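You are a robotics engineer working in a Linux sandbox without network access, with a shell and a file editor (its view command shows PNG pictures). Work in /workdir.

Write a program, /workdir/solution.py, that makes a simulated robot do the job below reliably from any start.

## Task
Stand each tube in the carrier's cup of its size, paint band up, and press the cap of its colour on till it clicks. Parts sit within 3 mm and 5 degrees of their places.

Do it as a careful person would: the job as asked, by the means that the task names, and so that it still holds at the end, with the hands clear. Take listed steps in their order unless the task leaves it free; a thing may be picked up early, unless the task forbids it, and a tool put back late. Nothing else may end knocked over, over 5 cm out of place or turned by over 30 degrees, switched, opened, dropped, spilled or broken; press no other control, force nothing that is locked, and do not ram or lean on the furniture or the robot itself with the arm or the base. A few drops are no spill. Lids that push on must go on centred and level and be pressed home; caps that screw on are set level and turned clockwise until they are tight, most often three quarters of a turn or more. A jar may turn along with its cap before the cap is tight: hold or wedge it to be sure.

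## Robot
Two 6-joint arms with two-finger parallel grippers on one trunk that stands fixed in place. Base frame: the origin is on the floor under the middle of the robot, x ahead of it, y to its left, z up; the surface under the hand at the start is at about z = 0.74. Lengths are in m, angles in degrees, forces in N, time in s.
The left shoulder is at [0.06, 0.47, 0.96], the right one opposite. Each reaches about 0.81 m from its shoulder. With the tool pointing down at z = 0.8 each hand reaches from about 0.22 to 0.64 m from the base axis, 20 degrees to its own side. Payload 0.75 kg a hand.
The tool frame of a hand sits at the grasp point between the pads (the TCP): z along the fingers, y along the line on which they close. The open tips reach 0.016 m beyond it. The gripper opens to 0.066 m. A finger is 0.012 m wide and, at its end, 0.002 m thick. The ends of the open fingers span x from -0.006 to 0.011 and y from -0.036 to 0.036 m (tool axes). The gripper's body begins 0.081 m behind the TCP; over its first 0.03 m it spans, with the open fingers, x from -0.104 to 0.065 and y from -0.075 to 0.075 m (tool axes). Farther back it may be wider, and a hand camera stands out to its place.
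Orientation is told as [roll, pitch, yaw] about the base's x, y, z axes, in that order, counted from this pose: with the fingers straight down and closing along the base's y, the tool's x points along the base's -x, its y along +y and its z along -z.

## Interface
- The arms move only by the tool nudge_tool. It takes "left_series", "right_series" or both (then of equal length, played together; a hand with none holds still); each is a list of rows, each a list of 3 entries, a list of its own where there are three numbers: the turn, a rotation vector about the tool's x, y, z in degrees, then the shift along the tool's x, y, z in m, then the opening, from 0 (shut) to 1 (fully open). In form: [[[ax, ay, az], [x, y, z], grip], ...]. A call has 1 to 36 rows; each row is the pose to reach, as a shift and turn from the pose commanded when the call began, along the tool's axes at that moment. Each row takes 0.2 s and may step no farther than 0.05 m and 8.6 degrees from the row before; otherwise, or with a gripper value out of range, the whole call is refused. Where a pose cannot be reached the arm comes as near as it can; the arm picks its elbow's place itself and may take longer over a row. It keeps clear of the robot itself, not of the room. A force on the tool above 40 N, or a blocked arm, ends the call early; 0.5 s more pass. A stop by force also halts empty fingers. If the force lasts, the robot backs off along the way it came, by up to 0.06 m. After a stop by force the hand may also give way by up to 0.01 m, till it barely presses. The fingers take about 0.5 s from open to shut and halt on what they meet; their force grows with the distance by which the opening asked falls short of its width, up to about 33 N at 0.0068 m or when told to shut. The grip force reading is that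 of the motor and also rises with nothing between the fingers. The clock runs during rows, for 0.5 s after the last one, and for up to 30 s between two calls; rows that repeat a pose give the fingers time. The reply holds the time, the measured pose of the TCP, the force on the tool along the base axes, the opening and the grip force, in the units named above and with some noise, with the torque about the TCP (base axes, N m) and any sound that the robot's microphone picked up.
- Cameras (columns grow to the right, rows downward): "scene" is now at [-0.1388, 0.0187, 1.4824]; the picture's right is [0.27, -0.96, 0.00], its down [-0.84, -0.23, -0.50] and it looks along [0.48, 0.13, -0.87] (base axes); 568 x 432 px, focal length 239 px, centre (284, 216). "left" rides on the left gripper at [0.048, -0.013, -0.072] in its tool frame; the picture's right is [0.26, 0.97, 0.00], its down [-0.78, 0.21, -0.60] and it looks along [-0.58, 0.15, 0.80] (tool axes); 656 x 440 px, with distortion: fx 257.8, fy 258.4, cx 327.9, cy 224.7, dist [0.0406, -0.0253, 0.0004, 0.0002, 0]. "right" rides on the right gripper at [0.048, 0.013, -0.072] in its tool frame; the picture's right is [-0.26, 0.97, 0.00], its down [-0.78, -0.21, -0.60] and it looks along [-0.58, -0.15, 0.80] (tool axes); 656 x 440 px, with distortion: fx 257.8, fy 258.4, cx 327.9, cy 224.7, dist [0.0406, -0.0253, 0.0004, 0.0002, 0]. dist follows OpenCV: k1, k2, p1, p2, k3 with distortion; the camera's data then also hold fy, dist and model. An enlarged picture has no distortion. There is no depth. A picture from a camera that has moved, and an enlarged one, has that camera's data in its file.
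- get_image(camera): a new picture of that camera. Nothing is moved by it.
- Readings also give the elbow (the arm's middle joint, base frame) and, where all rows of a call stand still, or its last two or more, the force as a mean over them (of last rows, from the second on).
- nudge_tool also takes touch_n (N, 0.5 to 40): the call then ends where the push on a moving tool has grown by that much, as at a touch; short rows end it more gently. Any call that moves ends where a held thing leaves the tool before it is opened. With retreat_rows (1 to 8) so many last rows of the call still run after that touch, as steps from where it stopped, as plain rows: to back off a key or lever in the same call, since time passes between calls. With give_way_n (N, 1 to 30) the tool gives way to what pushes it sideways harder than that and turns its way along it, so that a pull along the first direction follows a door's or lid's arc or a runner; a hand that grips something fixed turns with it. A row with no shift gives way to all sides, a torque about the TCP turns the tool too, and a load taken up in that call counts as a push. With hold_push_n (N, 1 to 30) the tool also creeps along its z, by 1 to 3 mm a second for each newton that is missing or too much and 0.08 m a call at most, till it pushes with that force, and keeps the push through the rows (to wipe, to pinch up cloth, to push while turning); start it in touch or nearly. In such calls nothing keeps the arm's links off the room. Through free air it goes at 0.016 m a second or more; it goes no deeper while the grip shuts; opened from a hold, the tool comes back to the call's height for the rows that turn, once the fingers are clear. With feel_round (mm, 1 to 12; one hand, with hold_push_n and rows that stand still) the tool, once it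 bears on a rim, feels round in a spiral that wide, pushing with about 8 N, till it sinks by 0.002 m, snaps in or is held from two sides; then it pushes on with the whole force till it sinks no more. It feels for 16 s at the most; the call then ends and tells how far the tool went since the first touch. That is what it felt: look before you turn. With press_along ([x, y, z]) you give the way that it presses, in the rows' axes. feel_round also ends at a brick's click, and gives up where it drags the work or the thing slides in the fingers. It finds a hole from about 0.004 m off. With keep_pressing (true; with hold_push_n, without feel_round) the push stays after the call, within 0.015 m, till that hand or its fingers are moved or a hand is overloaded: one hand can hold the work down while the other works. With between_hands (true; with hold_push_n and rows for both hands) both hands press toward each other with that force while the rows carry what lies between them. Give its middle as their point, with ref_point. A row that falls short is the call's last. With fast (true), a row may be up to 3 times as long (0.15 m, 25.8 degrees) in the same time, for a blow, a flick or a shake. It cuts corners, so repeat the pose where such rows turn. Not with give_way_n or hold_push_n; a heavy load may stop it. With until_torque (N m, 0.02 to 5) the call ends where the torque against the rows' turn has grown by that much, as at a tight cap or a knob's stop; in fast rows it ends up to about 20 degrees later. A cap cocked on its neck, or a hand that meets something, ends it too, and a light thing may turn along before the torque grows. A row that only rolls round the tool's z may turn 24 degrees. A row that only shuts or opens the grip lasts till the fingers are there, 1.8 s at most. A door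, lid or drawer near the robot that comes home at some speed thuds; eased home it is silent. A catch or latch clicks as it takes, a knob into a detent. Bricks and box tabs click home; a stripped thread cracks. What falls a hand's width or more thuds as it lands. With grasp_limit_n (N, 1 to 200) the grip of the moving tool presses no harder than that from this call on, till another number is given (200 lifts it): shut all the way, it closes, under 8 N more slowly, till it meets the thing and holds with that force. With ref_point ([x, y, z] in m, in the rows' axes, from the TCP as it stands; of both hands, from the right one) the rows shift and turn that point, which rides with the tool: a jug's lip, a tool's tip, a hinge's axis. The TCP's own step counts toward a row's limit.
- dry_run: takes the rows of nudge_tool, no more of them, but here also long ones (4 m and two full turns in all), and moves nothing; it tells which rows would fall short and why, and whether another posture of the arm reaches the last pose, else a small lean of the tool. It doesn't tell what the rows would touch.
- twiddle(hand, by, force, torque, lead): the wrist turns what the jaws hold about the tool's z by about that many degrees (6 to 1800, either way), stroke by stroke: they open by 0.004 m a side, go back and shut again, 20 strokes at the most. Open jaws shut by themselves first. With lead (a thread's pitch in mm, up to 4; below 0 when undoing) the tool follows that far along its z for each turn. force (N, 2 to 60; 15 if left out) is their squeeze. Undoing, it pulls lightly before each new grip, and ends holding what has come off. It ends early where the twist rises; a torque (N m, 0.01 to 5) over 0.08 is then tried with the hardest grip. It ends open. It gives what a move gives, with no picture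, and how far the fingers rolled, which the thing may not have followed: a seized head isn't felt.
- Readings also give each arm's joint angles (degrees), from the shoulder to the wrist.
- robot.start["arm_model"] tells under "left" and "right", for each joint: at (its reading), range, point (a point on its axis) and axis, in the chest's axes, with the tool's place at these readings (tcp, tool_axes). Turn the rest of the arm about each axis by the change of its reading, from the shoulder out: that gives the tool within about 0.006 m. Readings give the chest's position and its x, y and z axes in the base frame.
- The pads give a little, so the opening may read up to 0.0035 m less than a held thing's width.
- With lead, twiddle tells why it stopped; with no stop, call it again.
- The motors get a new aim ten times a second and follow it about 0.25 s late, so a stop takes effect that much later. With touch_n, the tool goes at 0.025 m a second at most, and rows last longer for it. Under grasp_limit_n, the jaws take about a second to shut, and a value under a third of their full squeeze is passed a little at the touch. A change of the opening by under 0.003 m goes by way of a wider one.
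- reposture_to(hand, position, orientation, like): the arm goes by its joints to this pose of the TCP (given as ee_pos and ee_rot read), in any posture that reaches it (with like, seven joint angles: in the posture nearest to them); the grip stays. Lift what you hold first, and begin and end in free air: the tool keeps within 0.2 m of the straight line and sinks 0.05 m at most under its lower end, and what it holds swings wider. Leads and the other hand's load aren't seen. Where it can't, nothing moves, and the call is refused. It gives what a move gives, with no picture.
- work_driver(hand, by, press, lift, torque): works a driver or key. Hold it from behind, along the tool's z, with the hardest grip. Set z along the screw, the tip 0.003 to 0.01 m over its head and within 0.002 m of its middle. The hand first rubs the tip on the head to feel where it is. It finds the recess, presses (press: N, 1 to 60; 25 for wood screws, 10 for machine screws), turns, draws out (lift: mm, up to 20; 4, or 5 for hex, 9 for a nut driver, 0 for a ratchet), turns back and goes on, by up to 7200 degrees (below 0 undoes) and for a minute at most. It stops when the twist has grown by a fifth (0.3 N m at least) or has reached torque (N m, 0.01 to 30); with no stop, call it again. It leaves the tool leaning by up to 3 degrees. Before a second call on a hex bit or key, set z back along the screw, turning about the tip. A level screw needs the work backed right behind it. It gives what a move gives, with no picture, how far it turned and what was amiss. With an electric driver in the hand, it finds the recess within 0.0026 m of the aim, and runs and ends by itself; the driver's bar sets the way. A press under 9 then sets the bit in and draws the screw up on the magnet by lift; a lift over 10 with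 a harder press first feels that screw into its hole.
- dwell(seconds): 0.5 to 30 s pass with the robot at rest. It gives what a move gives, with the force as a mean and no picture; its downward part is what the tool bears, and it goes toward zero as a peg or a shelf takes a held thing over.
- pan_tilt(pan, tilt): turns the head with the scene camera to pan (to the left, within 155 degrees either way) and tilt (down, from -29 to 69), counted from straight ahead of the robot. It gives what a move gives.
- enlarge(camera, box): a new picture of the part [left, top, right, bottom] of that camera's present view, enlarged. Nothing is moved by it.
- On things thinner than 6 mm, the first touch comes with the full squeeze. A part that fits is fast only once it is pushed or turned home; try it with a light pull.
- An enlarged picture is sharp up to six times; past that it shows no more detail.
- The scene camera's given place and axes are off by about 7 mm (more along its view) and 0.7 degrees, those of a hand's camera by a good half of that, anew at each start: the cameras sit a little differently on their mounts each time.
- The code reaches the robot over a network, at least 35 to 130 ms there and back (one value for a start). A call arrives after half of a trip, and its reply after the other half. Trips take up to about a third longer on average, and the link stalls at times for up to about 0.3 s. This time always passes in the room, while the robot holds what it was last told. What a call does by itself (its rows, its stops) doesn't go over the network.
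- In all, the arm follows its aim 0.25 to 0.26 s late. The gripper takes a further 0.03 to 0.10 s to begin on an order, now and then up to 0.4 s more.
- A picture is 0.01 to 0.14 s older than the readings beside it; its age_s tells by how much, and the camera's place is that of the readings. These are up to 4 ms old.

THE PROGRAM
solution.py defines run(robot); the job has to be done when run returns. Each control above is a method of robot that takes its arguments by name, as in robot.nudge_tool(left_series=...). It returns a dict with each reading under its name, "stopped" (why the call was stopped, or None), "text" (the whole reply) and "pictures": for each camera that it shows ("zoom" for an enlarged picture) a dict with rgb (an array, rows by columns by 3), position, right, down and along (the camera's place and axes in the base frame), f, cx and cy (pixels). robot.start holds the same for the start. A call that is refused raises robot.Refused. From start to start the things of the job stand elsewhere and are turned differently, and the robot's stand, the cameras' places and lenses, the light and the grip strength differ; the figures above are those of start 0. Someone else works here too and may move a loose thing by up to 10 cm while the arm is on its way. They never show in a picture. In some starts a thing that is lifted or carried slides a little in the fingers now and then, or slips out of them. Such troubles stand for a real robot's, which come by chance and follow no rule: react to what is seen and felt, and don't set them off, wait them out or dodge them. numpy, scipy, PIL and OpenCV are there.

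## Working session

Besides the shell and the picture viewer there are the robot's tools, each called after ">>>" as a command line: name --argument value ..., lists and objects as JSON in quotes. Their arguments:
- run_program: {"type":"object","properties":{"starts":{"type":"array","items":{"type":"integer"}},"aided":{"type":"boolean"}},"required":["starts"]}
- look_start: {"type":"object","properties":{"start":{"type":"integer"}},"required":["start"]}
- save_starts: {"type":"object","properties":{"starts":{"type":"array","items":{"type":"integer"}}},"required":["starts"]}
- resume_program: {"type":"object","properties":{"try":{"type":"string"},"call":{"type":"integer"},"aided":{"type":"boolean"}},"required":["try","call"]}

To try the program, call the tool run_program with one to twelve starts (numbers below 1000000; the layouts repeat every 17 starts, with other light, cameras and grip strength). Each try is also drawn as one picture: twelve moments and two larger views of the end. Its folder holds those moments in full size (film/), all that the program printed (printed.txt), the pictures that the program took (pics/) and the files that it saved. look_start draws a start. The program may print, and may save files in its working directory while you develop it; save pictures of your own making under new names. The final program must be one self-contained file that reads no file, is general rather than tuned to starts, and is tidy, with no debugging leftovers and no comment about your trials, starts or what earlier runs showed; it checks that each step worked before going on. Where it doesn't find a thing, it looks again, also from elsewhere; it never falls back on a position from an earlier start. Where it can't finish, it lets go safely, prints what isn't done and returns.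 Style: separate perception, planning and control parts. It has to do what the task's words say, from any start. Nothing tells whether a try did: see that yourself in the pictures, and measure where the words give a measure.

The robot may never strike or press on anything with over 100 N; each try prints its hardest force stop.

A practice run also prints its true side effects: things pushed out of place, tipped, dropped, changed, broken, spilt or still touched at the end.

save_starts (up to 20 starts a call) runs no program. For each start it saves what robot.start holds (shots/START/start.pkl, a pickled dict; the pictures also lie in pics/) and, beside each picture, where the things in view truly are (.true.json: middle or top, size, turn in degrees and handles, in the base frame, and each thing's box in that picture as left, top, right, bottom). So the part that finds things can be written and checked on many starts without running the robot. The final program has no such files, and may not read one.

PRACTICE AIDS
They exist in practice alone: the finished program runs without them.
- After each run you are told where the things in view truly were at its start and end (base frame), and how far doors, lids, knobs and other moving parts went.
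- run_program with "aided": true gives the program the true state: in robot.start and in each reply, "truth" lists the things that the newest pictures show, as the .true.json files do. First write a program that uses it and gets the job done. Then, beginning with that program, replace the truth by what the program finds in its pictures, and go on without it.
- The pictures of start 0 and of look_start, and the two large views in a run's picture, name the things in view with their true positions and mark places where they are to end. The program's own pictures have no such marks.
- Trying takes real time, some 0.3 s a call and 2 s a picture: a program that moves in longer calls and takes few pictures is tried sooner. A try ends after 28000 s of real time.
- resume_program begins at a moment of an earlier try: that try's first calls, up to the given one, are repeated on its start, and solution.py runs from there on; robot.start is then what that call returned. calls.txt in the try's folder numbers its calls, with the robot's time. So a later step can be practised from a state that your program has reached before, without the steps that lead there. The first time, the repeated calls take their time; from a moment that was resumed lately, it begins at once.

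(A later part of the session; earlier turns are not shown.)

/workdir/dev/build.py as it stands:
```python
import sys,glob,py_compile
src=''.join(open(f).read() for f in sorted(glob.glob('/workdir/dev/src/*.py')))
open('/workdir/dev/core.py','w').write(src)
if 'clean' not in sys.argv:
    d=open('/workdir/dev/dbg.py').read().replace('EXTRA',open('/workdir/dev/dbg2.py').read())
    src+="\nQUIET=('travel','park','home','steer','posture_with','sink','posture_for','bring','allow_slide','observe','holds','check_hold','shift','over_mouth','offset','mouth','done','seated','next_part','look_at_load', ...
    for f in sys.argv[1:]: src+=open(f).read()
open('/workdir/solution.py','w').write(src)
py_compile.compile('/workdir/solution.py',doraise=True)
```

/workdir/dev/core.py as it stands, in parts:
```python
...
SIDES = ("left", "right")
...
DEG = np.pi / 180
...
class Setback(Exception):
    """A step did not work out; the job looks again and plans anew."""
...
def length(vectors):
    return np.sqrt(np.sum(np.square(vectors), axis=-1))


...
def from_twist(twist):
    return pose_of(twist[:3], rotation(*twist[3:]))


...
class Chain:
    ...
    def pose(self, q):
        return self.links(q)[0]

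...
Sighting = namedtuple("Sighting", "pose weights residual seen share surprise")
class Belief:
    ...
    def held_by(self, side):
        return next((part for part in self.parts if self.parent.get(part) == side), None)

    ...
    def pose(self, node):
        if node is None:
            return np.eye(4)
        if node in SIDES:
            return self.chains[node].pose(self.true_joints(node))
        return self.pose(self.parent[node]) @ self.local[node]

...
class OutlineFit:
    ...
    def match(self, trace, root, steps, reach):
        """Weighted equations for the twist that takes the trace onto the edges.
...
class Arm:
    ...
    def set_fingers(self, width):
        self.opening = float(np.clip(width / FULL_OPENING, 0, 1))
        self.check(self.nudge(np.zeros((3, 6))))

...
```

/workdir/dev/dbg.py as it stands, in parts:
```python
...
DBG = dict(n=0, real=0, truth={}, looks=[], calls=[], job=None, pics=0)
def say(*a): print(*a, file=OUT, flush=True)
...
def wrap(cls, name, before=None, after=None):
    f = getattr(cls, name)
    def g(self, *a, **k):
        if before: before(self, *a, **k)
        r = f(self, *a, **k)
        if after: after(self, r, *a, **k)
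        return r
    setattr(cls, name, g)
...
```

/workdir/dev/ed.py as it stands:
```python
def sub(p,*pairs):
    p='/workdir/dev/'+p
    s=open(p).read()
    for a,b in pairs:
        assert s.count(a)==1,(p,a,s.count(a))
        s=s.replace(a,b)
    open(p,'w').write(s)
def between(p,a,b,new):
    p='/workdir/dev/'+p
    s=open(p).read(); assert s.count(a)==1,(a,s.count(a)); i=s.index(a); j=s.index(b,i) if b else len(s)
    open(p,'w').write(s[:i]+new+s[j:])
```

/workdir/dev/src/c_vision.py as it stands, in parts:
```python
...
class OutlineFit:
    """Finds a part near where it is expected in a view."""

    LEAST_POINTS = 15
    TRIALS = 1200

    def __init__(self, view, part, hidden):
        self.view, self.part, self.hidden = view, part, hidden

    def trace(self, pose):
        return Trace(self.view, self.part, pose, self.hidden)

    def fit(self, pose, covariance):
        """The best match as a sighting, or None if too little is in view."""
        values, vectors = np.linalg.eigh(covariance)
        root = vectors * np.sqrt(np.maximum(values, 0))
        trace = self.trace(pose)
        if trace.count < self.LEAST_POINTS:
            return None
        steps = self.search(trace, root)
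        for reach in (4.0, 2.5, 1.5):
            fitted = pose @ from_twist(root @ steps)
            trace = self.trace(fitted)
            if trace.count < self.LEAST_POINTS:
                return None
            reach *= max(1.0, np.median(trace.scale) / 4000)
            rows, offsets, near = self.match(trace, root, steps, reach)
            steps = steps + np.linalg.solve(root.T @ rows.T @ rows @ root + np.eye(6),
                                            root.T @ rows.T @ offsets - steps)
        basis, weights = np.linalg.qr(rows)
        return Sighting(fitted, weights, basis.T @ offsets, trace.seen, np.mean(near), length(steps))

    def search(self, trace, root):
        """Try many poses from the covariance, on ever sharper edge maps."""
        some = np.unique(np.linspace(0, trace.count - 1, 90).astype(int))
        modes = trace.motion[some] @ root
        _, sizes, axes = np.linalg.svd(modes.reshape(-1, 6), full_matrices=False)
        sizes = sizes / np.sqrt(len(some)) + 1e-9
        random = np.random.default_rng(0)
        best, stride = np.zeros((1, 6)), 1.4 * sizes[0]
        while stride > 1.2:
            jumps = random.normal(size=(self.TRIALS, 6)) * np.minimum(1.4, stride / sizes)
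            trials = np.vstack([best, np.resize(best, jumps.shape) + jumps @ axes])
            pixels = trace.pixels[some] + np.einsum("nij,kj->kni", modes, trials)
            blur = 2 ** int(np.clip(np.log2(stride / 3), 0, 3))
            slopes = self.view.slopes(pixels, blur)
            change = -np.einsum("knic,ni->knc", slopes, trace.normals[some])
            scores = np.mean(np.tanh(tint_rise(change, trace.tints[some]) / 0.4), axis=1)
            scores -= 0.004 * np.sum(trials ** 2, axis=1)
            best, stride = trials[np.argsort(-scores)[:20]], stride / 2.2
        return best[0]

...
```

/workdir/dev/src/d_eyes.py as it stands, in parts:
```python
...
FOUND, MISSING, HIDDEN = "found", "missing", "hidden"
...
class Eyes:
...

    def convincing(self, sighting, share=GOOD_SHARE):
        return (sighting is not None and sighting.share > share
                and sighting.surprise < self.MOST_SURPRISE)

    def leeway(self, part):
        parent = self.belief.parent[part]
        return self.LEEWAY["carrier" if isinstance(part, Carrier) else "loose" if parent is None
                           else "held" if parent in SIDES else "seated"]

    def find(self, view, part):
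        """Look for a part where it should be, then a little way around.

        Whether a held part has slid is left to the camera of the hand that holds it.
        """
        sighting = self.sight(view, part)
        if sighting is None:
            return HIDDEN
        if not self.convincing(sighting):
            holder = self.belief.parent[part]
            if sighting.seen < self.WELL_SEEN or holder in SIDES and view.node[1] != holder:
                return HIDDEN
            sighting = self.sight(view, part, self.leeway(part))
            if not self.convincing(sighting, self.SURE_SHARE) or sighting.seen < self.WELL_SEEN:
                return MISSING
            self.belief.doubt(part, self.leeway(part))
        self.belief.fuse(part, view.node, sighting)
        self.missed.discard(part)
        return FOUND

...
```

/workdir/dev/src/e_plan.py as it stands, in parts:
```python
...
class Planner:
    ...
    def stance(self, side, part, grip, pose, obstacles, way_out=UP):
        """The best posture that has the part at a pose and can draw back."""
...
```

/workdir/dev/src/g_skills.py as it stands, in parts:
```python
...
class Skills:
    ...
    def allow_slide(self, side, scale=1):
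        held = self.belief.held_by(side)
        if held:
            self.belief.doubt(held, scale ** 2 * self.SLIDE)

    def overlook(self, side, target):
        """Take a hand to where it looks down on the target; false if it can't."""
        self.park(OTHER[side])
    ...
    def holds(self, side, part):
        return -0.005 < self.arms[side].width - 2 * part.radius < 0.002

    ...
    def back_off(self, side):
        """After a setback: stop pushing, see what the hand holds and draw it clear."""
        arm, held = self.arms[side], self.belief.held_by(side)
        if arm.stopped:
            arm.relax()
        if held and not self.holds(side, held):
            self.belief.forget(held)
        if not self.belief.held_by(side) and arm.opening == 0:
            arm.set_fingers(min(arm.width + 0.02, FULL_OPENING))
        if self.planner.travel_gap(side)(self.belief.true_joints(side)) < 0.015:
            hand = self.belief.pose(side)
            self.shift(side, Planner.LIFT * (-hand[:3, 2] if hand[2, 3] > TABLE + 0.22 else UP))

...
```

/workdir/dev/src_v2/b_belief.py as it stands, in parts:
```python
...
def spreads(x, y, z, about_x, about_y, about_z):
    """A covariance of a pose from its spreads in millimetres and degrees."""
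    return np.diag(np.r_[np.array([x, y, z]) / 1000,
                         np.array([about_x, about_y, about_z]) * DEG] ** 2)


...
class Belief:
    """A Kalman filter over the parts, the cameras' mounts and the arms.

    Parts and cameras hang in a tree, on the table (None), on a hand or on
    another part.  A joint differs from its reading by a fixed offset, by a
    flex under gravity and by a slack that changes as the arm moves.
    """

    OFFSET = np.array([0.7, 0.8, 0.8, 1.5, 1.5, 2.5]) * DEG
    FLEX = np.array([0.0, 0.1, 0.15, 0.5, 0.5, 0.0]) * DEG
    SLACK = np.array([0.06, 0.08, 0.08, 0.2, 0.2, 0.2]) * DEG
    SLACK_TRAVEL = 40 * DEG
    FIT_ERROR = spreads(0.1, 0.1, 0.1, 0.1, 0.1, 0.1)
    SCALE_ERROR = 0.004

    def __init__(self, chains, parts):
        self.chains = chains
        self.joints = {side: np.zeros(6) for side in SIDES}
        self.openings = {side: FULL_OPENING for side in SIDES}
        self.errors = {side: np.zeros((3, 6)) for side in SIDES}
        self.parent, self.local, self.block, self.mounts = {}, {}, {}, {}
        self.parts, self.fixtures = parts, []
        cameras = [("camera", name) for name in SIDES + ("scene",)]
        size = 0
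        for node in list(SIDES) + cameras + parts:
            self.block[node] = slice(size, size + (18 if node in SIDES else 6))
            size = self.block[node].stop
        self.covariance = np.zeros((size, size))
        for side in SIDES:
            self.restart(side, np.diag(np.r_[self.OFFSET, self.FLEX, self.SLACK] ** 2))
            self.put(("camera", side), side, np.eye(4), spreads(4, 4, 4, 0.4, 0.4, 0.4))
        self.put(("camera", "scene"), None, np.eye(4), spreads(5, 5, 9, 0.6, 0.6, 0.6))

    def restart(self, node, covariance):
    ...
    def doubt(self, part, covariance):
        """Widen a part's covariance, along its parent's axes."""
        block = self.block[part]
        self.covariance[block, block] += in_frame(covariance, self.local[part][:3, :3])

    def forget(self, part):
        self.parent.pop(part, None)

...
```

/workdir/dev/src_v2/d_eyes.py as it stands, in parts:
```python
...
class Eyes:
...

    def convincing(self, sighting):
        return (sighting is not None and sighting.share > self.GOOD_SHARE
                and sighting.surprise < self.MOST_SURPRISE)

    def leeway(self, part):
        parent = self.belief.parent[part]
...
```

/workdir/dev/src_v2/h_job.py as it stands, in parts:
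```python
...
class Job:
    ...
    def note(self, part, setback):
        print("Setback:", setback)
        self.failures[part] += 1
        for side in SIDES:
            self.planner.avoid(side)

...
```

```bash
cd /workdir/dev; for r in ../runs/01[2-9]_* ../runs/02[2-3]_*; do if [ $(grep -c "calibrate right" $r/out.txt) -gt 0 ]; then echo $r; tail -4 $r/out.txt | sed 's/sd \[[^]]*\]//' | paste - - | tr -s ' ' | cut -c1-170; fi; done 2>/dev/null
```

```text
../runs/013_start0
 left off [0. 0. 0. 0. 0. 0.] flex [0. 0. 0. 0. 0. 0.]	 mount [0. 0. 0. 0. 0. 0.] 
 right off [0. 0. 0. 0. 0. 0.] flex [0. 0. 0. 0. 0. 0.]	 mount [0. 0. 0. 0. 0. 0.] 
../runs/014_start0
 left off [-0.01 -0.04 -0.64 0.81 -0.19 2.84] flex [0. 0.02 0.01 0.32 0.13 0. ]	 mount [ 0.69 -1.82 -8.14 0.03 0.16 -0.16] 
 right off [ 0.22 -0.37 0.08 -1.99 0.78 0.03] flex [ 0. 0.04 0.01 0.04 -0.07 0. ]	 mount [ 0.24 -0.58 -4.69 0.04 0.09 0.09] 
../runs/015_start0
 left off [-0.07 0.04 -0.34 0.77 -0.23 2.87] flex [ 0. -0.01 -0.07 0.23 0.18 0. ]	 mount [ 0.81 -1.87 -8.06 -0.09 0.08 -0.15] 
 right off [ 0.29 -0.15 -0.05 -2. 0.66 0.12] flex [ 0. 0.03 0.02 -0.26 -0.3 0. ]	 mount [ 1.17 -0.39 -4.77 0.03 0.03 0.15] 
../runs/016_start10
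 left off [-0.61 0.22 -0.08 0.64 0.26 0.01] flex [ 0. 0.02 -0.17 0.07 0.17 0. ]	 mount [ 1.54 -1.33 -7.55 -0.01 -0.11 -0.22] 
 right off [ 0.22 0.2 -0.33 -1.81 0.48 0.99] flex [ 0. 0.03 -0.11 0.03 -0.06 0. ]	 mount [ 5.35 1.24 3.46 0.45 -0.27 -0.25] 
../runs/016_start11
 left off [-0.41 0.45 0.21 1.73 -2.01 -0.07] flex [ 0. -0.09 0.04 -0.31 -0.26 0. ]	 mount [-2.22 2.07 10.16 0.32 -0.22 0.02] 
 right off [-0.44 0.49 -0.17 -0.73 0.74 -2.26] flex [ 0. -0.04 -0.07 -0.61 -0.25 0. ]	 mount [ 0.72 -0.3 -0.2 0.26 -0.31 -0.31] 
../runs/017_start10
 left off [-0.16 0.14 0.11 0.62 0.28 0.32] flex [ 0. 0.02 -0.22 0.03 -0.11 0. ]	 mount [ 0.7 -1.71 -8.13 0. 0.11 -0.24] 
 right off [ 0.21 -0.59 0.14 -1.81 0.32 0.95] flex [ 0. 0.07 -0.04 -0.02 -0.07 0. ]	 mount [ 4.38 0.09 3.07 0.26 -0.26 -0.21] 
../runs/017_start11
 left off [-0.14 -0.12 -0.07 1.66 -1.81 0.19] flex [ 0. -0.01 0.06 -0.17 0.04 0. ]	 mount [-1.86 1.41 9.9 0.29 -0.13 0.09] 
 right off [-0.5 -0.4 0.35 -0.56 0.75 -1.67] flex [ 0. 0.03 -0.11 0.17 0.01 0. ]	 mount [-0.32 -2.21 -0.08 0.05 0.04 -0.73] 
../runs/019_start27
 left off [-0.06 0.24 0.29 0.73 0.19 0.14] flex [ 0. -0.01 -0.15 -0.38 0.1 0. ]	 mount [-1.27 -5.99 -3.22 -0.14 0.35 0.27] 
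 right off [ 0.34 -0.65 0.44 -1.56 0.23 1.48] flex [ 0. 0.04 0.12 -0.66 -0.59 0. ]	 mount [-0.45 -3.88 -0.1 0.04 -0.02 0.1 ] 
../runs/019_start28
 left off [-0.07 -0.32 0.28 1.69 -1.72 0.21] flex [ 0. 0.02 -0.02 -0.01 -0.16 0. ]	 mount [-4.08 -1.7 -1.73 0.22 -0.13 -0.19] 
 right off [-0.33 -0.22 0.16 -0.49 0.87 -1.71] flex [ 0. 0.03 -0.1 0.07 -0.16 0. ]	 mount [-0.35 -0.5 7.96 -0.19 0.16 -0.3 ] 
../runs/022_start27
 left off [-0.15 -0.12 0.19 0.7 0.13 -0.18] flex [ 0. 0.02 -0.08 -0.03 0.06 0. ]	 mount [-1.66 -6.37 -1.7 -0.1 0.58 0.18] 
 right off [ 0.33 -0.43 0.55 -1.62 0.23 1.07] flex [ 0. 0.03 -0.02 -0.14 -0.1 0. ]	 mount [-0.04 -3.85 0.66 0.12 -0.15 0.25] 
../runs/022_start29
 left off [-0.71 -0.47 0.15 3.49 -0.11 1.24] flex [ 0. -0.01 -0.05 0.23 0.09 0. ]	 mount [ 0.97 -0.81 -0.96 -0.16 -0.34 -0.18] 
 right off [-0.44 -0.13 0.5 -0.65 1.57 1.13] flex [ 0. 0. -0.04 -0.3 0.08 0. ]	 mount [-1.71 -3.61 0.56 -0.02 -0.03 0.17] 
../runs/023_start30
 left off [-0.18 -0.25 0.3 1.18 -1.28 -0.63] flex [ 0. 0.02 -0.06 -0.29 0.01 0. ]	 mount [-2.69 1.23 -2.26 0.18 -0.24 -0.1 ] 
 right off [-0.81 -0.35 0.14 1.22 0.02 4.27] flex [ 0. 0.02 0.01 0.15 -0.12 0. ]	 mount [ 0.46 1.42 3.19 -0.2 -0.29 0.21] 
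../runs/023_start31
 left off [-0.37 -0.32 0.86 -0.16 -0.35 0.98] flex [ 0. 0.02 0.01 -0.47 0.01 0. ]	 mount [-0.76 1.68 -8.95 -0.58 0.12 -0.18] 
 right off [-0.28 -0.09 -0.17 1.43 0.12 1.23] flex [ 0. 0.05 -0.17 0.36 -0.21 0. ]	 mount [ 1.4 3. -4.58 -0.3 -0.32 0.28] 
../runs/023_start32
 left off [ 0.48 0.13 -0.42 -1.08 -1.64 -2.94] flex [ 0. 0.02 -0.09 0.15 0.14 0. ]	 mount [ 2.43 -1.35 4.44 0.09 -0.24 -0.13] 
 right off [-1.28 -0.63 0.23 2.68 -1.57 4.29] flex [ 0. 0.05 0.04 -0.39 0.03 0. ]	 mount [ 2.47 -2.42 -2.18 -0.41 -0.16 0.18] 
../runs/023_start33
 left off [ 0.68 -0.46 0.43 -1.64 -1.08 4.24] flex [ 0. 0.03 -0.05 0.06 -0.11 0. ]	 mount [ 2.75 -2.05 5.1 -0.02 0.04 -0.28] 
 right off [-1.48 -0.38 0.13 3.95 0.54 2.93] flex [ 0. 0.03 -0.13 -0.07 0.05 0. ]	 mount [ 3.45 -3.67 -1.37 -0.12 0.2 -0.01] 
../runs/023_start34
 left off [ 0.01 0.04 -0.44 0.73 -0.23 2.22] flex [ 0. -0.01 -0.06 0.18 0.22 0. ]	 mount [ 1.33 3.38 -1.72 0.09 -0.18 -0.41] 
 right off [ 0.14 -0.18 -0.14 -1.9 0.67 0.38] flex [ 0. 0.04 0.01 -0.31 0.17 0. ]	 mount [-0.34 0.43 -2.43 -0.34 -0.38 0.02] 
../runs/023_start35
 left off [ 1.14 0.05 0.06 -4.52 2.2 -0.36] flex [ 0. 0.02 -0.1 0.14 0.31 0. ]	 mount [-2.91 1.57 14.52 -0.2 0.48 0.07] 
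 right off [-0.02 0.37 -0.53 0.33 1.81 0.82] flex [ 0. 0.01 -0.09 -0.14 -0.27 0. ]	 mount [-0.08 -2.97 1.23 0.08 -0.3 0.01] 
```

```bash
cd /workdir/dev; cat > an_share.py <<'E'
import re,glob,sys,numpy as np,collections
D=collections.defaultdict(list)
for run in sum([glob.glob('/workdir/runs/%s*'%a) for a in sys.argv[1:]],[]):
    if run.endswith('start35'): continue
    for l in open(run+'/out.txt'):
        m=re.match(r'\s+(\d+) (\w+) (.*?) (found|missing|hidden)( WIDE)? n (\d+) share ([\d.]+) sur ([\d.]+)',l)
        if m: D[(m[3].split()[-1],'scene' if m[2]=='scene' else 'hand',m[4]+(m[5] or ''))].append((float(m[7]),float(m[8])))
for k in sorted(D):
    a=np.array(D[k]); print(k,len(a),'share pct',np.percentile(a[:,0],[1,5,25,50]).round(2),'sur pct',np.percentile(a[:,1],[50,90,99]).round(1),'below line',np.sum(a[:,0]<0.55+0.07*a[:,1]))
E
python3 an_share.py 022 023
```

```text
('cap', 'hand', 'found') 588 share pct [0.62 0.7  0.84 0.91] sur pct [0.9 1.8 3.2] below line 11
('cap', 'hand', 'found WIDE') 1 share pct [0.83 0.83 0.83 0.83] sur pct [0.7 0.7 0.7] below line 0
('cap', 'hand', 'hidden') 4 share pct [0.35 0.41 0.75 0.9 ] sur pct [4.8 5.  5.1] below line 2
('cap', 'hand', 'missing WIDE') 4 share pct [0.   0.02 0.09 0.24] sur pct [0.5 2.3 2.9] below line 3
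('cap', 'scene', 'found') 117 share pct [0.63 0.71 0.92 0.96] sur pct [0.3 0.9 1.7] below line 1
('cap', 'scene', 'hidden') 8 share pct [0.06 0.07 0.14 0.26] sur pct [0.4 0.8 0.8] below line 8
('cap', 'scene', 'missing WIDE') 1 share pct [0.9 0.9 0.9 0.9] sur pct [5.2 5.2 5.2] below line 1
('carrier', 'hand', 'found') 257 share pct [0.69 0.77 0.85 0.88] sur pct [1.2 2.4 3.8] below line 2
('carrier', 'hand', 'hidden') 1 share pct [0.53 0.53 0.53 0.53] sur pct [0.2 0.2 0.2] below line 1
('carrier', 'hand', 'missing WIDE') 1 share pct [0.57 0.57 0.57 0.57] sur pct [1.9 1.9 1.9] below line 1
('carrier', 'scene', 'found') 156 share pct [0.69 0.77 0.87 0.9 ] sur pct [0.8 1.5 2. ] below line 0
('tube', 'hand', 'found') 863 share pct [0.68 0.75 0.84 0.88] sur pct [0.9 1.8 2.9] below line 9
('tube', 'hand', 'found WIDE') 2 share pct [0.9  0.9  0.91 0.92] sur pct [1.2 1.3 1.4] below line 0
('tube', 'hand', 'hidden') 2 share pct [0.4  0.42 0.54 0.68] sur pct [2.8 4.2 4.6] below line 1
('tube', 'hand', 'missing WIDE') 1 share pct [0.55 0.55 0.55 0.55] sur pct [0.6 0.6 0.6] below line 1
('tube', 'scene', 'found') 357 share pct [0.69 0.81 0.87 0.9 ] sur pct [0.7 1.6 2.7] below line 2
```

```bash
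cd /workdir/dev; cat > e10.py <<'E'
from ed import *
sub('src/b_belief.py',
('''    OFFSET = np.array([0.7, 0.8, 0.8, 1.5, 1.5, 2.5]) * DEG''','''    OFFSET = np.array([0.8, 0.6, 0.6, 2.3, 1.6, 2.6]) * DEG'''),
("spreads(4, 4, 4, 0.4, 0.4, 0.4)","spreads(3.5, 3.5, 8, 0.4, 0.4, 0.4)"),
('''spreads(5, 5, 9, 0.6, 0.6, 0.6))
''','''spreads(6, 6, 14, 0.7, 0.7, 0.7))
        self.first_covariance = self.covariance.copy()
'''),
('''    def forget(self, part):''','''    def loosen(self):
        """After a surprise, trust a little less what has been learnt of arms and cameras."""
        self.covariance += 0.05 * self.first_covariance

    def forget(self, part):'''))
sub('src/d_eyes.py',
('''    def convincing(self, sighting, share=GOOD_SHARE):
        return (sighting is not None and sighting.share > share
                and sighting.surprise < self.MOST_SURPRISE)
''','''    def convincing(self, sighting):
        """The farther a match lies from what was expected, the better it has to be."""
        return (sighting is not None and sighting.surprise < self.MOST_SURPRISE
                and sighting.share > self.GOOD_SHARE + 0.06 * sighting.surprise)
'''),
('''            if not self.convincing(sighting, self.SURE_SHARE) or sighting.seen < self.WELL_SEEN:
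                return MISSING
            self.belief.doubt(part, self.leeway(part))
''','''            if not (self.convincing(sighting) and sighting.share > self.SURE_SHARE
                    and sighting.seen > self.WELL_SEEN):
                return MISSING
            self.belief.doubt(part, self.leeway(part))
            if holder not in SIDES:
                self.belief.loosen()
'''))
sub('src/h_job.py',('''        self.failures[part] += 1
''','''        self.failures[part] += 1
        self.belief.loosen()
'''))
E
python3 e10.py; python3 build.py; cat > an_slide.py <<'E'
import re,glob,sys,numpy as np
for run in sorted(sum([glob.glob('/workdir/runs/%s*'%a) for a in sys.argv[1:]],[])):
    held={}
    for l in open(run+'/out.txt'):
        m=re.match(r'\d+ \[.*?\] (deliver|let_go) (left|right) (\w+ \w+)',l)
        if m: held={m[3]:m[2]} if m[1]=='deliver' else {}
        m=re.match(r'\s+(\d+) (\w+) (.*?) (found|missing|hidden)( WIDE)? n (\d+) share ([\d.]+) sur ([\d.]+) innov \[(.*?)\]',l)
        if m and held.get(m[3])==m[2]:
            v=np.array(m[9].split(),float)
            if np.linalg.norm(v)>1.8 or float(m[8])>2.8 or m[5]: print(run[-11:],l.strip()[:150])
E
python3 an_slide.py 022 023 015 019_start28
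```

```text
019_start28 144 left yellow tube found n 64 share 0.86 sur 2.0 innov [ 0.48 -1.63  0.61] err [ 3.91 -3.81  0.45] tilt 0/2.7
019_start28 302 right yellow cap found n 22 share 0.95 sur 1.1 innov [-1.39 -0.66  1.21] err [-0.9  -5.88  0.71] tilt 1/1.5
019_start28 483 right red cap found n 38 share 0.97 sur 2.3 innov [-2.05 -1.46  1.01] err [-0.83 -6.23  1.8 ] tilt 2/0.8
019_start28 877 right green cap missing WIDE n 65 share 0.03 sur 2.2 innov [15.65 11.   -0.83] err [-0.26 -5.36  0.43] tilt 1/0.2
022_start27 140 left yellow tube found n 73 share 0.78 sur 1.6 innov [-1.88  1.47 -0.1 ] err [-0.69 -1.96  0.34] tilt 1/1.1
022_start27 209 right yellow cap found n 39 share 0.92 sur 1.7 innov [-0.16 -1.09 -1.93] err [-1.42 -3.07  1.22] tilt 1/0.5
022_start29 223 right red cap found n 44 share 0.77 sur 2.6 innov [ 1.    1.94 -3.08] err [ 0.35 -4.19 -0.82] tilt 2/3.4
022_start29 508 right blue cap found n 52 share 0.75 sur 1.9 innov [-0.43  1.52 -0.91] err [ 0.98 -4.01 -0.33] tilt 1/2.4
022_start29 529 right blue cap found n 54 share 0.78 sur 2.9 innov [-0.9  -0.97 -0.74] err [ 0.21 -3.94 -0.76] tilt 4/1.0
022_start29 602 left green tube found n 123 share 0.69 sur 3.6 innov [-1.14  1.   -0.93] err [-0.12 -4.83  1.34] tilt 2/1.3
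023_start30 211 right green cap missing WIDE n 40 share 0.65 sur 0.7 innov [ 1.82  1.06 -0.68] err [ 1.41 -5.22 -0.06] tilt 1/0.5
023_start30 344 right blue cap missing WIDE n 51 share 0.12 sur 3.0 innov [12.73 12.07 13.45] err [ 3.31 -5.46 -0.06] tilt 1/0.1
023_start30 350 right blue cap found n 51 share 0.76 sur 3.8 innov [-0.08  1.18  0.16] err [ 1.63 -4.23  0.58] tilt 2/1.8
023_start31 254 right yellow cap found n 35 share 1.00 sur 1.0 innov [-1.44 -1.15  0.12] err [ 1.92 -0.94  0.49] tilt 1/1.2
023_start31 407 right red cap found n 42 share 0.93 sur 1.9 innov [-1.8  -0.98  0.05] err [1.82 0.22 0.99] tilt 2/1.0
023_start31 557 right blue cap found n 51 share 0.86 sur 3.2 innov [-1.63 -1.37  0.68] err [0.51 1.23 0.44] tilt 1/0.9
023_start31 711 right green cap found n 59 share 0.90 sur 3.5 innov [-0.53 -1.11  0.1 ] err [0.55 1.63 0.8 ] tilt 2/1.0
023_start32 496 left green tube found n 129 share 0.79 sur 3.4 innov [-0.06  0.38 -0.27] err [ 5.91 -2.71 -0.51] tilt 0/0.4
023_start32 712 right red cap found n 45 share 0.95 sur 2.3 innov [-0.33 -1.77  0.77] err [ 6.86 -0.97  0.63] tilt 1/0.6
023_start33 245 right yellow cap found n 36 share 0.97 sur 1.2 innov [-1.77 -0.83 -1.19] err [-1.19  1.28  2.11] tilt 1/0.6
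023_start33 360 right red tube found n 96 share 0.75 sur 3.6 innov [-3.1  -1.7  -1.37] err [-1.88  1.88  0.12] tilt 2/0.6
023_start33 441 right red cap found n 37 share 0.95 sur 1.4 innov [-2.25 -1.07  0.22] err [ 0.04 -0.71  0.91] tilt 1/0.8
023_start33 504 left blue tube found n 132 share 0.83 sur 3.3 innov [ 0.12  3.21 -2.02] err [ 1.78  1.54 -0.25] tilt 4/3.6
```

```bash
cd /workdir/dev; python3 t16.py 023_start30 "blue cap" 344 350; cp ../v/a.png ../v/a1.png;  python3 t16.py 023_start30 "green cap" 211 ; cp ../v/a.png ../v/a2.png; python3 t16.py 019_start28 "green cap" 877; cp ../v/a.png ../v/a3.png; python3 -c "
import cv2,numpy as np
cv2.imwrite('/workdir/v/a.png',np.hstack([cv2.imread('/workdir/v/a%d.png'%i) for i in (1,2,3)]))"; grep -E "^ +(poor )?(344|211) " ../runs/023_start30/out.txt;  grep -E "^ +(poor )?(877) " ../runs/019_start28/out.txt
```

```text
344 right 48 seen 0.66 share 0.46 sur 2.4 [ 2.01  2.44 -2.41]
350 right 53 seen 0.72 share 0.70 sur 3.9 [-0.05  1.23  0.14]
211 right 38 seen 0.47 share 0.53 sur 0.4 [-0.02 -0.16  0.37]
877 right 64 seen 0.78 share 0.48 sur 1.5 [-0.37 -0.45  0.41]
     211 right green tube found n 87 share 0.84 sur 1.2 innov [-0.12 -0.37  0.56] err [ 1.35 -5.58 -0.01] tilt 0/0.3
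      poor 211 right green cap seen 0.47 share 0.50 surprise 0.4
     211 right green cap missing WIDE n 40 share 0.65 sur 0.7 innov [ 1.82  1.06 -0.68] err [ 1.41 -5.22 -0.06] tilt 1/0.5
     344 right blue tube found n 113 share 0.74 sur 1.3 innov [ 0.9  -0.43  0.13] err [ 2.16 -3.9   0.18] tilt 0/0.4
      poor 344 right blue cap seen 0.66 share 0.46 surprise 2.4
      poor 344 right blue cap seen 0.75 share 0.12 surprise 3.0
     344 right blue cap missing WIDE n 51 share 0.12 sur 3.0 innov [12.73 12.07 13.45] err [ 3.31 -5.46 -0.06] tilt 1/0.1
     877 right green tube found n 142 share 0.77 sur 0.9 innov [ 0.11 -0.22  0.04] err [-0.11 -5.22  0.42] tilt 0/0.2
      poor 877 right green cap seen 0.78 share 0.48 surprise 1.5
      poor 877 right green cap seen 0.79 share 0.03 surprise 2.2
     877 right green cap missing WIDE n 65 share 0.03 sur 2.2 innov [15.65 11.   -0.83] err [-0.26 -5.36  0.43] tilt 1/0.2
```

View /workdir/v/a.png

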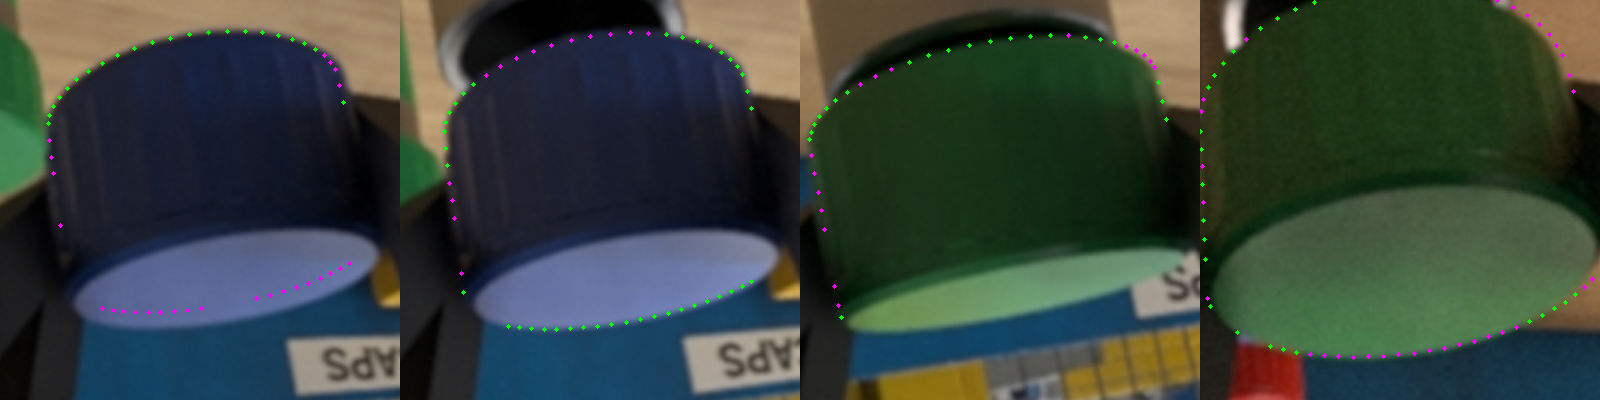

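```bash
cd /workdir/dev; cat > e10.py <<'E'
from ed import *
between('src/c_vision.py','        steps = self.search(trace, root)\n','    def search(','''        best = self.refine(pose, root, self.search(trace, root))
        if best is None or best.share < self.DOUBTLESS_SHARE:
            sightings = filter(None, [best, self.refine(pose, root, np.zeros(6))])
            best = max(sightings, key=lambda sighting: sighting.share, default=None)
        return best

    def refine(self, pose, root, steps):
        """Draw the outline onto the edges, from so many spreads off the pose."""
        for reach in (4.0, 2.5, 1.5):
            fitted = pose @ from_twist(root @ steps)
            trace = self.trace(fitted)
            if trace.count < self.LEAST_POINTS:
                return None
            reach *= max(1.0, np.median(trace.scale) / 4000)
            rows, offsets, near = self.match(trace, root, steps, reach)
            steps = steps + np.linalg.solve(root.T @ rows.T @ rows @ root + np.eye(6),
                                            root.T @ rows.T @ offsets - steps)
        basis, weights = np.linalg.qr(rows)
        return Sighting(fitted, weights, basis.T @ offsets, trace.seen, np.mean(near), length(steps))

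''')
sub('src/c_vision.py',("    TRIALS = 1200\n","    DOUBTLESS_SHARE = 0.8\n    TRIALS = 1200\n"))
sub('src/g_skills.py',('''        if held and not self.holds(side, held):
            self.belief.forget(held)
''','''        if held:
            arm.set_fingers(0)
            if not self.holds(side, held):
                self.belief.forget(held)
'''))
E
python3 e10.py; cat > drop.py <<'E'

# practice only: let each part fall once, some moves after it was picked
DROP = dict(count=None, done=set())
def _picked(self, r, part, stance):
    DBG['limit'] = 16
    if 'rnd' not in DBG or DBG['n'] < DBG.get('lastpick', 0): DBG['rnd'] = np.random.default_rng(int(abs(DBG['start']['left_ee_pos'][0]) * 1e4) + int(DBG['start']['pictures']['scene']['f'] * 100)); DROP['done'] = set()
    DBG['lastpick'] = DBG['n']
    if part.name not in DROP['done'] and (DROP_KINDS in part.name):
        DROP.update(count=int(DBG['rnd'].integers(1, 7)), side=stance.side); DROP['done'].add(part.name)
wrap(Skills, 'pick', after=_picked)
def _sent(self, r, aim):
    if DROP['count'] is not None and self.side == DROP['side']:
        DROP['count'] -= 1
        if DROP['count'] <= 0 and self.belief.held_by(self.side):
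            DROP['count'] = None
            say('   ## DROP', DBG['n'], self.belief.held_by(self.side).name, self.belief.pose(self.belief.held_by(self.side))[:3, 3].round(3) * 1000)
            self.set_fingers(self.width + 0.006); self.set_fingers(0); self.stopped = True
            raise Setback('practice drop')
wrap(Arm, 'send', after=_sent)
DROP_KINDS = ''
E
python3 build.py && python3 t16.py 023_start30 "blue cap" 344 350 && python3 build.py drop.py
```

```text
344 right 52 seen 0.70 share 0.69 sur 1.6 [ 0.99  1.52 -0.69]
350 right 53 seen 0.72 share 0.70 sur 3.9 [-0.05  1.23  0.14]
```

>>> run_program --starts '[35,36,37]' --aided true

```text
start 35: the program crashed; ended at 1965 s after 2215 calls; force stops 0; side effects: ship cap blue is still touched; picture: runs/024_start35/film.png
truly, at the start (base frame, m): tube carrier middle [0.524, 0.045, 0.763], turned 9.0 degrees; yellow banded tube middle [0.49, 0.392, 0.766], turned -90.0 degrees; red banded tube middle [0.49, 0.264, 0.77], turned -90.0 degrees; blue banded tube middle [0.49, 0.456, 0.773], turned -90.0 degrees; green banded tube middle [0.49, 0.328, 0.777], turned -90.0 degrees; end cap middle [0.513, -0.096, 0.75], turned -36.0 degrees; end cap middle [0.433, -0.069, 0.75], turned -14.0 degrees; end cap middle [0.423, -0.214, 0.75], turned 63.0 degrees; end cap middle [0.39, -0.149, 0.75], turned -85.0 degrees
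truly, at the end (base frame, m): tube carrier middle [0.525, 0.045, 0.763], turned 9.0 degrees; yellow banded tube middle [0.49, 0.392, 0.766], turned -90.0 degrees; red banded tube middle [0.49, 0.264, 0.77], turned -90.0 degrees; blue banded tube middle [0.553, 0.056, 0.813], turned 87.0 degrees; green banded tube middle [0.968, 0.154, 0.757], turned -180.0 degrees; end cap middle [0.513, -0.096, 0.75], turned -36.0 degrees; end cap middle [0.433, -0.069, 0.75], turned -14.0 degrees; end cap middle [0.325, -0.423, 0.954], turned -113.0 degrees; end cap middle [0.39, -0.149, 0.75], turned -85.0 degrees
Setback: practice drop
Setback: practice drop
Setback: practice drop
Setback: the blue cap won't go home
Setback: the blue cap won't go home
Setback: the blue cap won't go home
Setback: the blue cap won't go home
Setback: the blue cap won't go home
Setback: the blue cap won't go home
Setback: the blue cap won't go home
Setback: the blue cap won't go home
Setback: there is no way to put the blue cap down
Setback: there is no way to put the blue cap down
Setback: there is no way to put the blue cap down
Setback: there is no way to put the blue cap down
Setback: there is no way to put the blue cap down
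Setback: there is no way to put the blue cap down
too many setbacks (practice limit)

start 36: the program crashed; ended at 984 s after 1008 calls; force stops 0; side effects: none; picture: runs/024_start36/film.png
truly, at the start (base frame, m): tube carrier middle [0.548, 0.013, 0.763], turned -176.0 degrees; yellow banded tube middle [0.34, 0.342, 0.766], turned -90.0 degrees; red banded tube middle [0.34, 0.214, 0.77], turned -90.0 degrees; blue banded tube middle [0.34, 0.406, 0.773], turned -90.0 degrees; green banded tube middle [0.34, 0.278, 0.777], turned -90.0 degrees; end cap middle [0.345, -0.178, 0.75], turned 99.0 degrees; end cap middle [0.342, -0.117, 0.75], turned -44.0 degrees; end cap middle [0.291, -0.419, 0.75], turned 140.0 degrees; end cap middle [0.363, -0.292, 0.75], turned 124.0 degrees
truly, at the end (base frame, m): tube carrier middle [0.548, 0.013, 0.763], turned -176.0 degrees; yellow banded tube middle [0.653, 0.016, 0.813], turned 96.0 degrees; red banded tube middle [0.588, 0.01, 0.813], turned -93.0 degrees; blue banded tube middle [0.715, 0.296, 0.755], turned 58.0 degrees; green banded tube middle [0.206, 0.055, 0.757], turned 156.0 degrees; end cap middle [0.653, 0.016, 0.871], turned -85.0 degrees; end cap middle [0.616, -0.021, 0.758], turned 138.0 degrees; end cap middle [0.291, -0.419, 0.75], turned 140.0 degrees; end cap middle [0.363, -0.292, 0.75], turned 124.0 degrees; bench bin middle [0.745, 0.46, 0.77], turned -87.0 degrees
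Setback: practice drop
Setback: practice drop
Setback: the yellow cap isn't seen where it was
Setback: practice drop
Setback: practice drop
Setback: there is no way to take the red cap to its place
Setback: there is no way to take the red cap to its place
Setback: practice drop
Setback: there is no way to take the blue tube to its place
Setback: there is no way to take the blue tube to its place
Setback: practice drop
Setback: the left arm was stopped: stopped (left hand): the arm was blocked (hand on the robot's body); the commanded pose is now the measured one
Setback: the right arm was stopped: stopped (right hand): the arm was blocked (hand on the robot's body); the commanded pose is now the measured one
Setback: there is no way to take the red cap to its place
Setback: there is no way to take the red cap to its place
Setback: there is no way to take the red cap to its place
Setback: there is no way to take the blue tube to its place
too many setbacks (practice limit)

start 37: the program crashed; ended at 1302 s after 1511 calls; force stops 0; side effects: none; picture: runs/024_start37/film.png
truly, at the start (base frame, m): tube carrier middle [0.534, -0.013, 0.763], turned -177.0 degrees; yellow banded tube middle [0.39, 0.342, 0.766], turned -90.0 degrees; red banded tube middle [0.39, 0.214, 0.77], turned -90.0 degrees; blue banded tube middle [0.39, 0.406, 0.773], turned -90.0 degrees; green banded tube middle [0.39, 0.278, 0.777], turned -90.0 degrees; end cap middle [0.365, -0.272, 0.75], turned 3.0 degrees; end cap middle [0.325, 0.089, 0.75], turned 157.0 degrees; end cap middle [0.438, -0.216, 0.75], turned 90.0 degrees; end cap middle [0.468, -0.288, 0.75], turned -145.0 degrees
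truly, at the end (base frame, m): tube carrier middle [0.535, -0.013, 0.763], turned -177.0 degrees; yellow banded tube middle [0.725, 0.114, 0.75], turned 55.0 degrees; red banded tube middle [0.575, -0.017, 0.813], turned -131.0 degrees; blue banded tube middle [0.506, -0.021, 0.813], turned -60.0 degrees; green banded tube middle [0.43, -0.026, 0.813], turned -126.0 degrees; end cap middle [0.365, -0.272, 0.75], turned 3.0 degrees; end cap middle [0.575, -0.017, 0.871], turned -176.0 degrees; end cap middle [0.506, -0.018, 0.888], turned -59.0 degrees; end cap middle [0.476, -0.239, 0.75], turned 159.0 degrees; supply carton middle [0.795, -0.46, 0.79], turned -94.0 degrees
Setback: practice drop
Setback: there is no way to take the yellow tube to its place
Setback: there is no way to take the yellow tube to its place
Setback: practice drop
Setback: practice drop
Setback: practice drop
Setback: the blue tube won't go home
Setback: practice drop
Setback: the blue cap won't go home
Setback: the blue cap won't go home
Setback: the blue cap won't go home
Setback: the blue cap won't go home
Setback: the blue cap won't go home
Setback: the right hand doesn't hold the blue cap
Setback: the right arm was stopped: stopped in row 1 (right hand): the held thing left the tool; the commanded pose is now the measured one
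Setback: practice drop
Setback: practice drop
too many setbacks (practice limit)
```

```bash
cd /workdir/dev; for s in 35 36 37; do echo == $s; grep -E "## (DROP|MOVED|STOP)|search |\] (note|hand_over|set_down|put_away|inspect|push_home|overlook) " ../runs/024_start$s/out.txt | cut -c1-165 | uniq -f3 | head -60; done
```

```text
== 35
   search carrier True [518.25  44.54 740.01] err [-4.81 -6.39  0.01] tilt 0/0.0
   search yellow tube True [491.41 388.56 763.59] err [ 1.41 -3.44 -2.41] tilt 90/90.0
   search red tube True [491.09 259.22 767.52] err [ 1.09 -4.78 -2.48] tilt 90/90.3
   search blue tube True [494.54 452.65 771.32] err [ 4.54 -3.35 -1.68] tilt 90/89.7
   search green tube True [494.62 323.5  774.57] err [ 4.62 -4.5  -2.43] tilt 90/89.8
   search yellow cap True [ 506.32 -104.37  750.31] err [-6.68 -8.37  0.31] tilt 0/0.0
   search red cap True [423.88 -75.68 750.32] err [-9.12 -6.68  0.32] tilt 0/0.0
   search blue cap True [ 411.28 -221.26  750.3 ] err [-11.72  -7.26   0.3 ] tilt 0/0.0
   search green cap True [ 379.1  -154.98  750.3 ] err [-10.9   -5.98   0.3 ] tilt 0/0.0
   ## DROP 126 green tube [618.  63. 936.]
128 [116s cpu 23] note green tube practice drop
   search green tube False  
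158 [134s cpu 25] overlook left 
   search green tube False  
163 [137s cpu 25] overlook left 
   search green tube False  
166 [140s cpu 25] overlook left 
   search green tube False  
170 [143s cpu 26] overlook left 
   search green tube False  
175 [146s cpu 26] overlook right 
   search green tube False  
182 [151s cpu 26] overlook right 
   search green tube False  
185 [153s cpu 26] overlook right 
   search green tube False  
189 [155s cpu 27] overlook right 
   search green tube False  
   ## DROP 220 blue tube [544.  52. 981.]
222 [194s cpu 32] note blue tube practice drop
   search blue tube True [563.03 116.32 769.12] err [  7.03   3.32 -13.88] tilt 118/108.6
   search green tube False  
253 [217s cpu 38] overlook left 
   search green tube False  
258 [221s cpu 38] overlook left 
   search green tube False  
261 [223s cpu 38] overlook left 
   search green tube False  
265 [227s cpu 38] overlook left 
   search green tube False  
270 [231s cpu 39] overlook right 
   search green tube False  
277 [237s cpu 39] overlook right 
   search green tube False  
280 [239s cpu 39] overlook right 
   search green tube False  
284 [242s cpu 39] overlook right 
   search green tube False  
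   ## DROP 384 blue cap [ 489. -146.  832.]
386 [326s cpu 48] note blue cap practice drop
   search green tube False  
   search blue cap True [ 515.8  -220.65  750.3 ] err [-6.2  -1.65 -0.7 ] tilt 180/0.0
   search green tube False  
417 [344s cpu 50] overlook left 
   search green tube False  
422 [347s cpu 51] overlook left 
   search green tube False  
425 [349s cpu 51] overlook left 
   search green tube False  
429 [352s cpu 51] overlook left 
== 36
   search carrier True [534.17  10.63 740.01] err [-14.25   3.62   0.01] tilt 0/0.1
   search yellow tube True [325.   342.37 763.36] err [-15.     0.37  -2.64] tilt 90/89.7
   search red tube True [327.57 215.2  765.89] err [-12.43   1.2   -4.11] tilt 90/90.3
   search blue tube True [327.22 408.41 768.39] err [-12.78   2.41  -4.61] tilt 90/90.2
   search green tube True [327.89 279.41 773.54] err [-12.11   1.41  -3.46] tilt 90/89.7
   search yellow cap True [ 333.8  -178.76  750.3 ] err [-11.2   -0.76   0.3 ] tilt 0/0.0
   search red cap True [ 330.26 -117.23  750.3 ] err [-11.74  -0.23   0.3 ] tilt 0/0.0
   search blue cap True [ 280.57 -420.81  750.3 ] err [-10.43  -1.81   0.3 ] tilt 0/0.0
   search green cap True [ 352.54 -292.63  750.3 ] err [-10.46  -0.63   0.3 ] tilt 0/0.0
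   ## DROP 128 yellow tube [339. 345. 875.]
130 [112s cpu 19] note yellow tube practice drop
   search yellow tube True [348.81 343.13 764.01] err [ 1.81  1.13 -1.99] tilt 90/89.9
   ## DROP 250 yellow cap [ 427. -153.  846.]
252 [216s cpu 28] note yellow cap practice drop
   search yellow cap True [ 425.93 -153.63  750.3 ] err [ 1.93 -0.63  0.3 ] tilt 0/0.0
   ## MOVED 283 yellow cap [0.424, -0.153, 0.75] -> [0.396, -0.181, 0.751] 98.0 0
   ## MOVED 284 yellow cap [0.396, -0.181, 0.751] -> [0.358, -0.22, 0.75] 92.0 0
285 [248s cpu 37] note yellow cap the yellow cap isn't seen where it was
   search yellow cap True [ 359.54 -220.81  750.3 ] err [ 1.54 -0.81  0.3 ] tilt 0/0.0
327 [286s cpu 49] set_down yellow cap 
   ## DROP 478 red tube [340. 216. 880.]
480 [414s cpu 53] note red tube practice drop
   search red tube True [355.33  32.79 751.6 ] err [ 1.33 -0.21 -1.4 ] tilt 90/89.8
   ## DROP 607 red cap [598.   2. 916.]
609 [522s cpu 63] note red cap practice drop
   search red cap True [625.72 -21.81 750.27] err [ 9.72 -0.81 -7.73] tilt 180/0.0
631 [537s cpu 67] inspect red cap
631 [537s cpu 67] overlook right 
636 [542s cpu 67] note red cap there is no way to take the red cap to its place
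648 [553s cpu 71] inspect red cap
648 [553s cpu 71] overlook right 
653 [558s cpu 71] note red cap there is no way to take the red cap to its place
   ## DROP 686 blue tube [532. 124. 937.]
688 [589s cpu 75] note blue tube practice drop
   search blue tube True [720.15 298.62 751.55] err [ 5.15  2.62 -3.45] tilt 90/90.4
706 [607s cpu 82] inspect blue tube
706 [607s cpu 82] overlook left 
711 [611s cpu 83] note blue tube there is no way to take the blue tube to its place
723 [621s cpu 86] inspect blue tube
723 [621s cpu 86] overlook left 
728 [625s cpu 87] note blue tube there is no way to take the blue tube to its place
   ## DROP 760 green tube [435.  42. 933.]
762 [653s cpu 91] note green tube practice drop
   search green tube False  
791 [674s cpu 93] overlook left 
   search green tube True [208.27  50.31 756.53] err [ 2.27 -4.69 -0.47] tilt 90/89.9
   ## STOP 802 reposture_to stopped (left hand): the arm was blocked (hand on the robot's body); the commanded pose is now the measured one
802 [693s cpu 98] note green tube the left arm was stopped: stopped (left hand): the arm was blocked (hand on the robot's body); the commanded pose is now the measur
   search green tube False  
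830 [714s cpu 100] overlook left 
   search green tube True [208.31  49.82 757.13] err [ 2.31 -5.18  0.13] tilt 90/89.9
   ## STOP 849 reposture_to stopped (right hand): the arm was blocked (hand on the robot's body); the commanded pose is now the measured one
849 [745s cpu 105] note green tube the right arm was stopped: stopped (right hand): the arm was blocked (hand on the robot's body); the commanded pose is now the mea
   search green tube False  
880 [769s cpu 107] overlook left 
   search green tube True [210.83  51.05 758.85] err [ 4.83 -3.95  1.85] tilt 90/89.9
885 [778s cpu 111] inspect red cap
885 [778s cpu 111] overlook right 
893 [789s cpu 112] note red cap there is no way to take the red cap to its place
   search green tube False  
== 37
   search carrier True [521.85 -25.83 740.01] err [-12.47  -6.84   0.01] tilt 0/0.0
   search yellow tube True [382.83 336.43 763.14] err [-7.17 -5.57 -2.86] tilt 90/89.9
   search red tube True [383.01 208.72 765.94] err [-6.99 -5.28 -4.06] tilt 90/90.2
   search blue tube True [386.38 401.97 768.78] err [-3.62 -4.03 -4.22] tilt 90/89.7
   search green tube True [385.27 272.84 773.25] err [-4.73 -5.16 -3.75] tilt 90/90.0
   search yellow cap True [ 350.85 -279.86  750.3 ] err [-14.15  -7.86   0.3 ] tilt 0/0.0
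   search red cap True [314.55  82.68 750.3 ] err [-10.45  -6.32   0.3 ] tilt 0/0.0
   search blue cap True [ 424.93 -224.43  750.3 ] err [-13.07  -8.43   0.3 ] tilt 0/0.0
   search green cap True [ 454.31 -297.24  750.3 ] err [-13.69  -9.24   0.3 ] tilt 0/0.0
   ## DROP 136 yellow tube [617. 135. 888.]
138 [117s cpu 20] note yellow tube practice drop
   search yellow tube True [724.75 108.22 748.67] err [-0.25 -5.78 -1.33] tilt 90/90.1
158 [137s cpu 28] inspect yellow tube
158 [137s cpu 28] overlook left 
164 [143s cpu 28] note yellow tube there is no way to take the yellow tube to its place
176 [154s cpu 33] inspect yellow tube
176 [154s cpu 33] overlook left 
182 [160s cpu 33] note yellow tube there is no way to take the yellow tube to its place
   ## DROP 218 red tube [571. -23. 884.]
220 [198s cpu 38] note red tube practice drop
   search red tube True [571.14 -22.21 812.33] err [-3.86 -5.21 -0.67] tilt 0/1.4
   ## DROP 261 red cap [450.  48. 878.]
263 [235s cpu 45] note red cap practice drop
   search red cap True [434.82  11.03 750.33] err [ 1.82 -2.97 -7.67] tilt 0/0.0
   ## DROP 372 blue tube [392. 404. 878.]
374 [322s cpu 53] note blue tube practice drop
   search blue tube True [382.49 406.92 769.86] err [ 1.49  0.92 -3.14] tilt 90/89.4
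515 [447s cpu 63] note blue tube the blue tube won't go home
   ## DROP 611 blue cap [ 445. -186.  823.]
613 [533s cpu 69] note blue cap practice drop
   search blue cap True [ 472.97 -215.76  750.3 ] err [-5.03 -4.76 -0.7 ] tilt 180/0.0
754 [653s cpu 79] note blue cap the blue cap won't go home
890 [795s cpu 88] note blue cap the blue cap won't go home
1031 [936s cpu 96] note blue cap the blue cap won't go home
1156 [1057s cpu 104] note blue cap the blue cap won't go home
1290 [1180s cpu 113] note blue cap the blue cap won't go home
1331 [1221s cpu 117] note blue cap the right hand doesn't hold the blue cap
   ## STOP 1332 nudge_tool stopped in row 1 (right hand): the held thing left the tool; the commanded pose is now the measured one
1332 [1222s cpu 117] note  the right arm was stopped: stopped in row 1 (right hand): the held thing left the tool; the commanded pose is now the measured one
   search red tube False  
   search blue cap True [504.1  -21.38 887.33] err [-1.9  -3.38 -0.67] tilt 180/2.7
   search red tube False  
1368 [1249s cpu 124] overlook left 
   search red tube True [572.67 -20.87 812.92] err [-2.33 -3.87 -0.08] tilt 0/0.9
   ## DROP 1393 green tube [550. 139. 956.]
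1395 [1275s cpu 128] note green tube practice drop
   search green tube True [532.42 141.89 807.77] err [-4.58 -3.11  2.77] tilt 0/0.1
   ## DROP 1509 green cap [ 472. -228.  839.]
1511 [1375s cpu 137] note green cap practice drop
```

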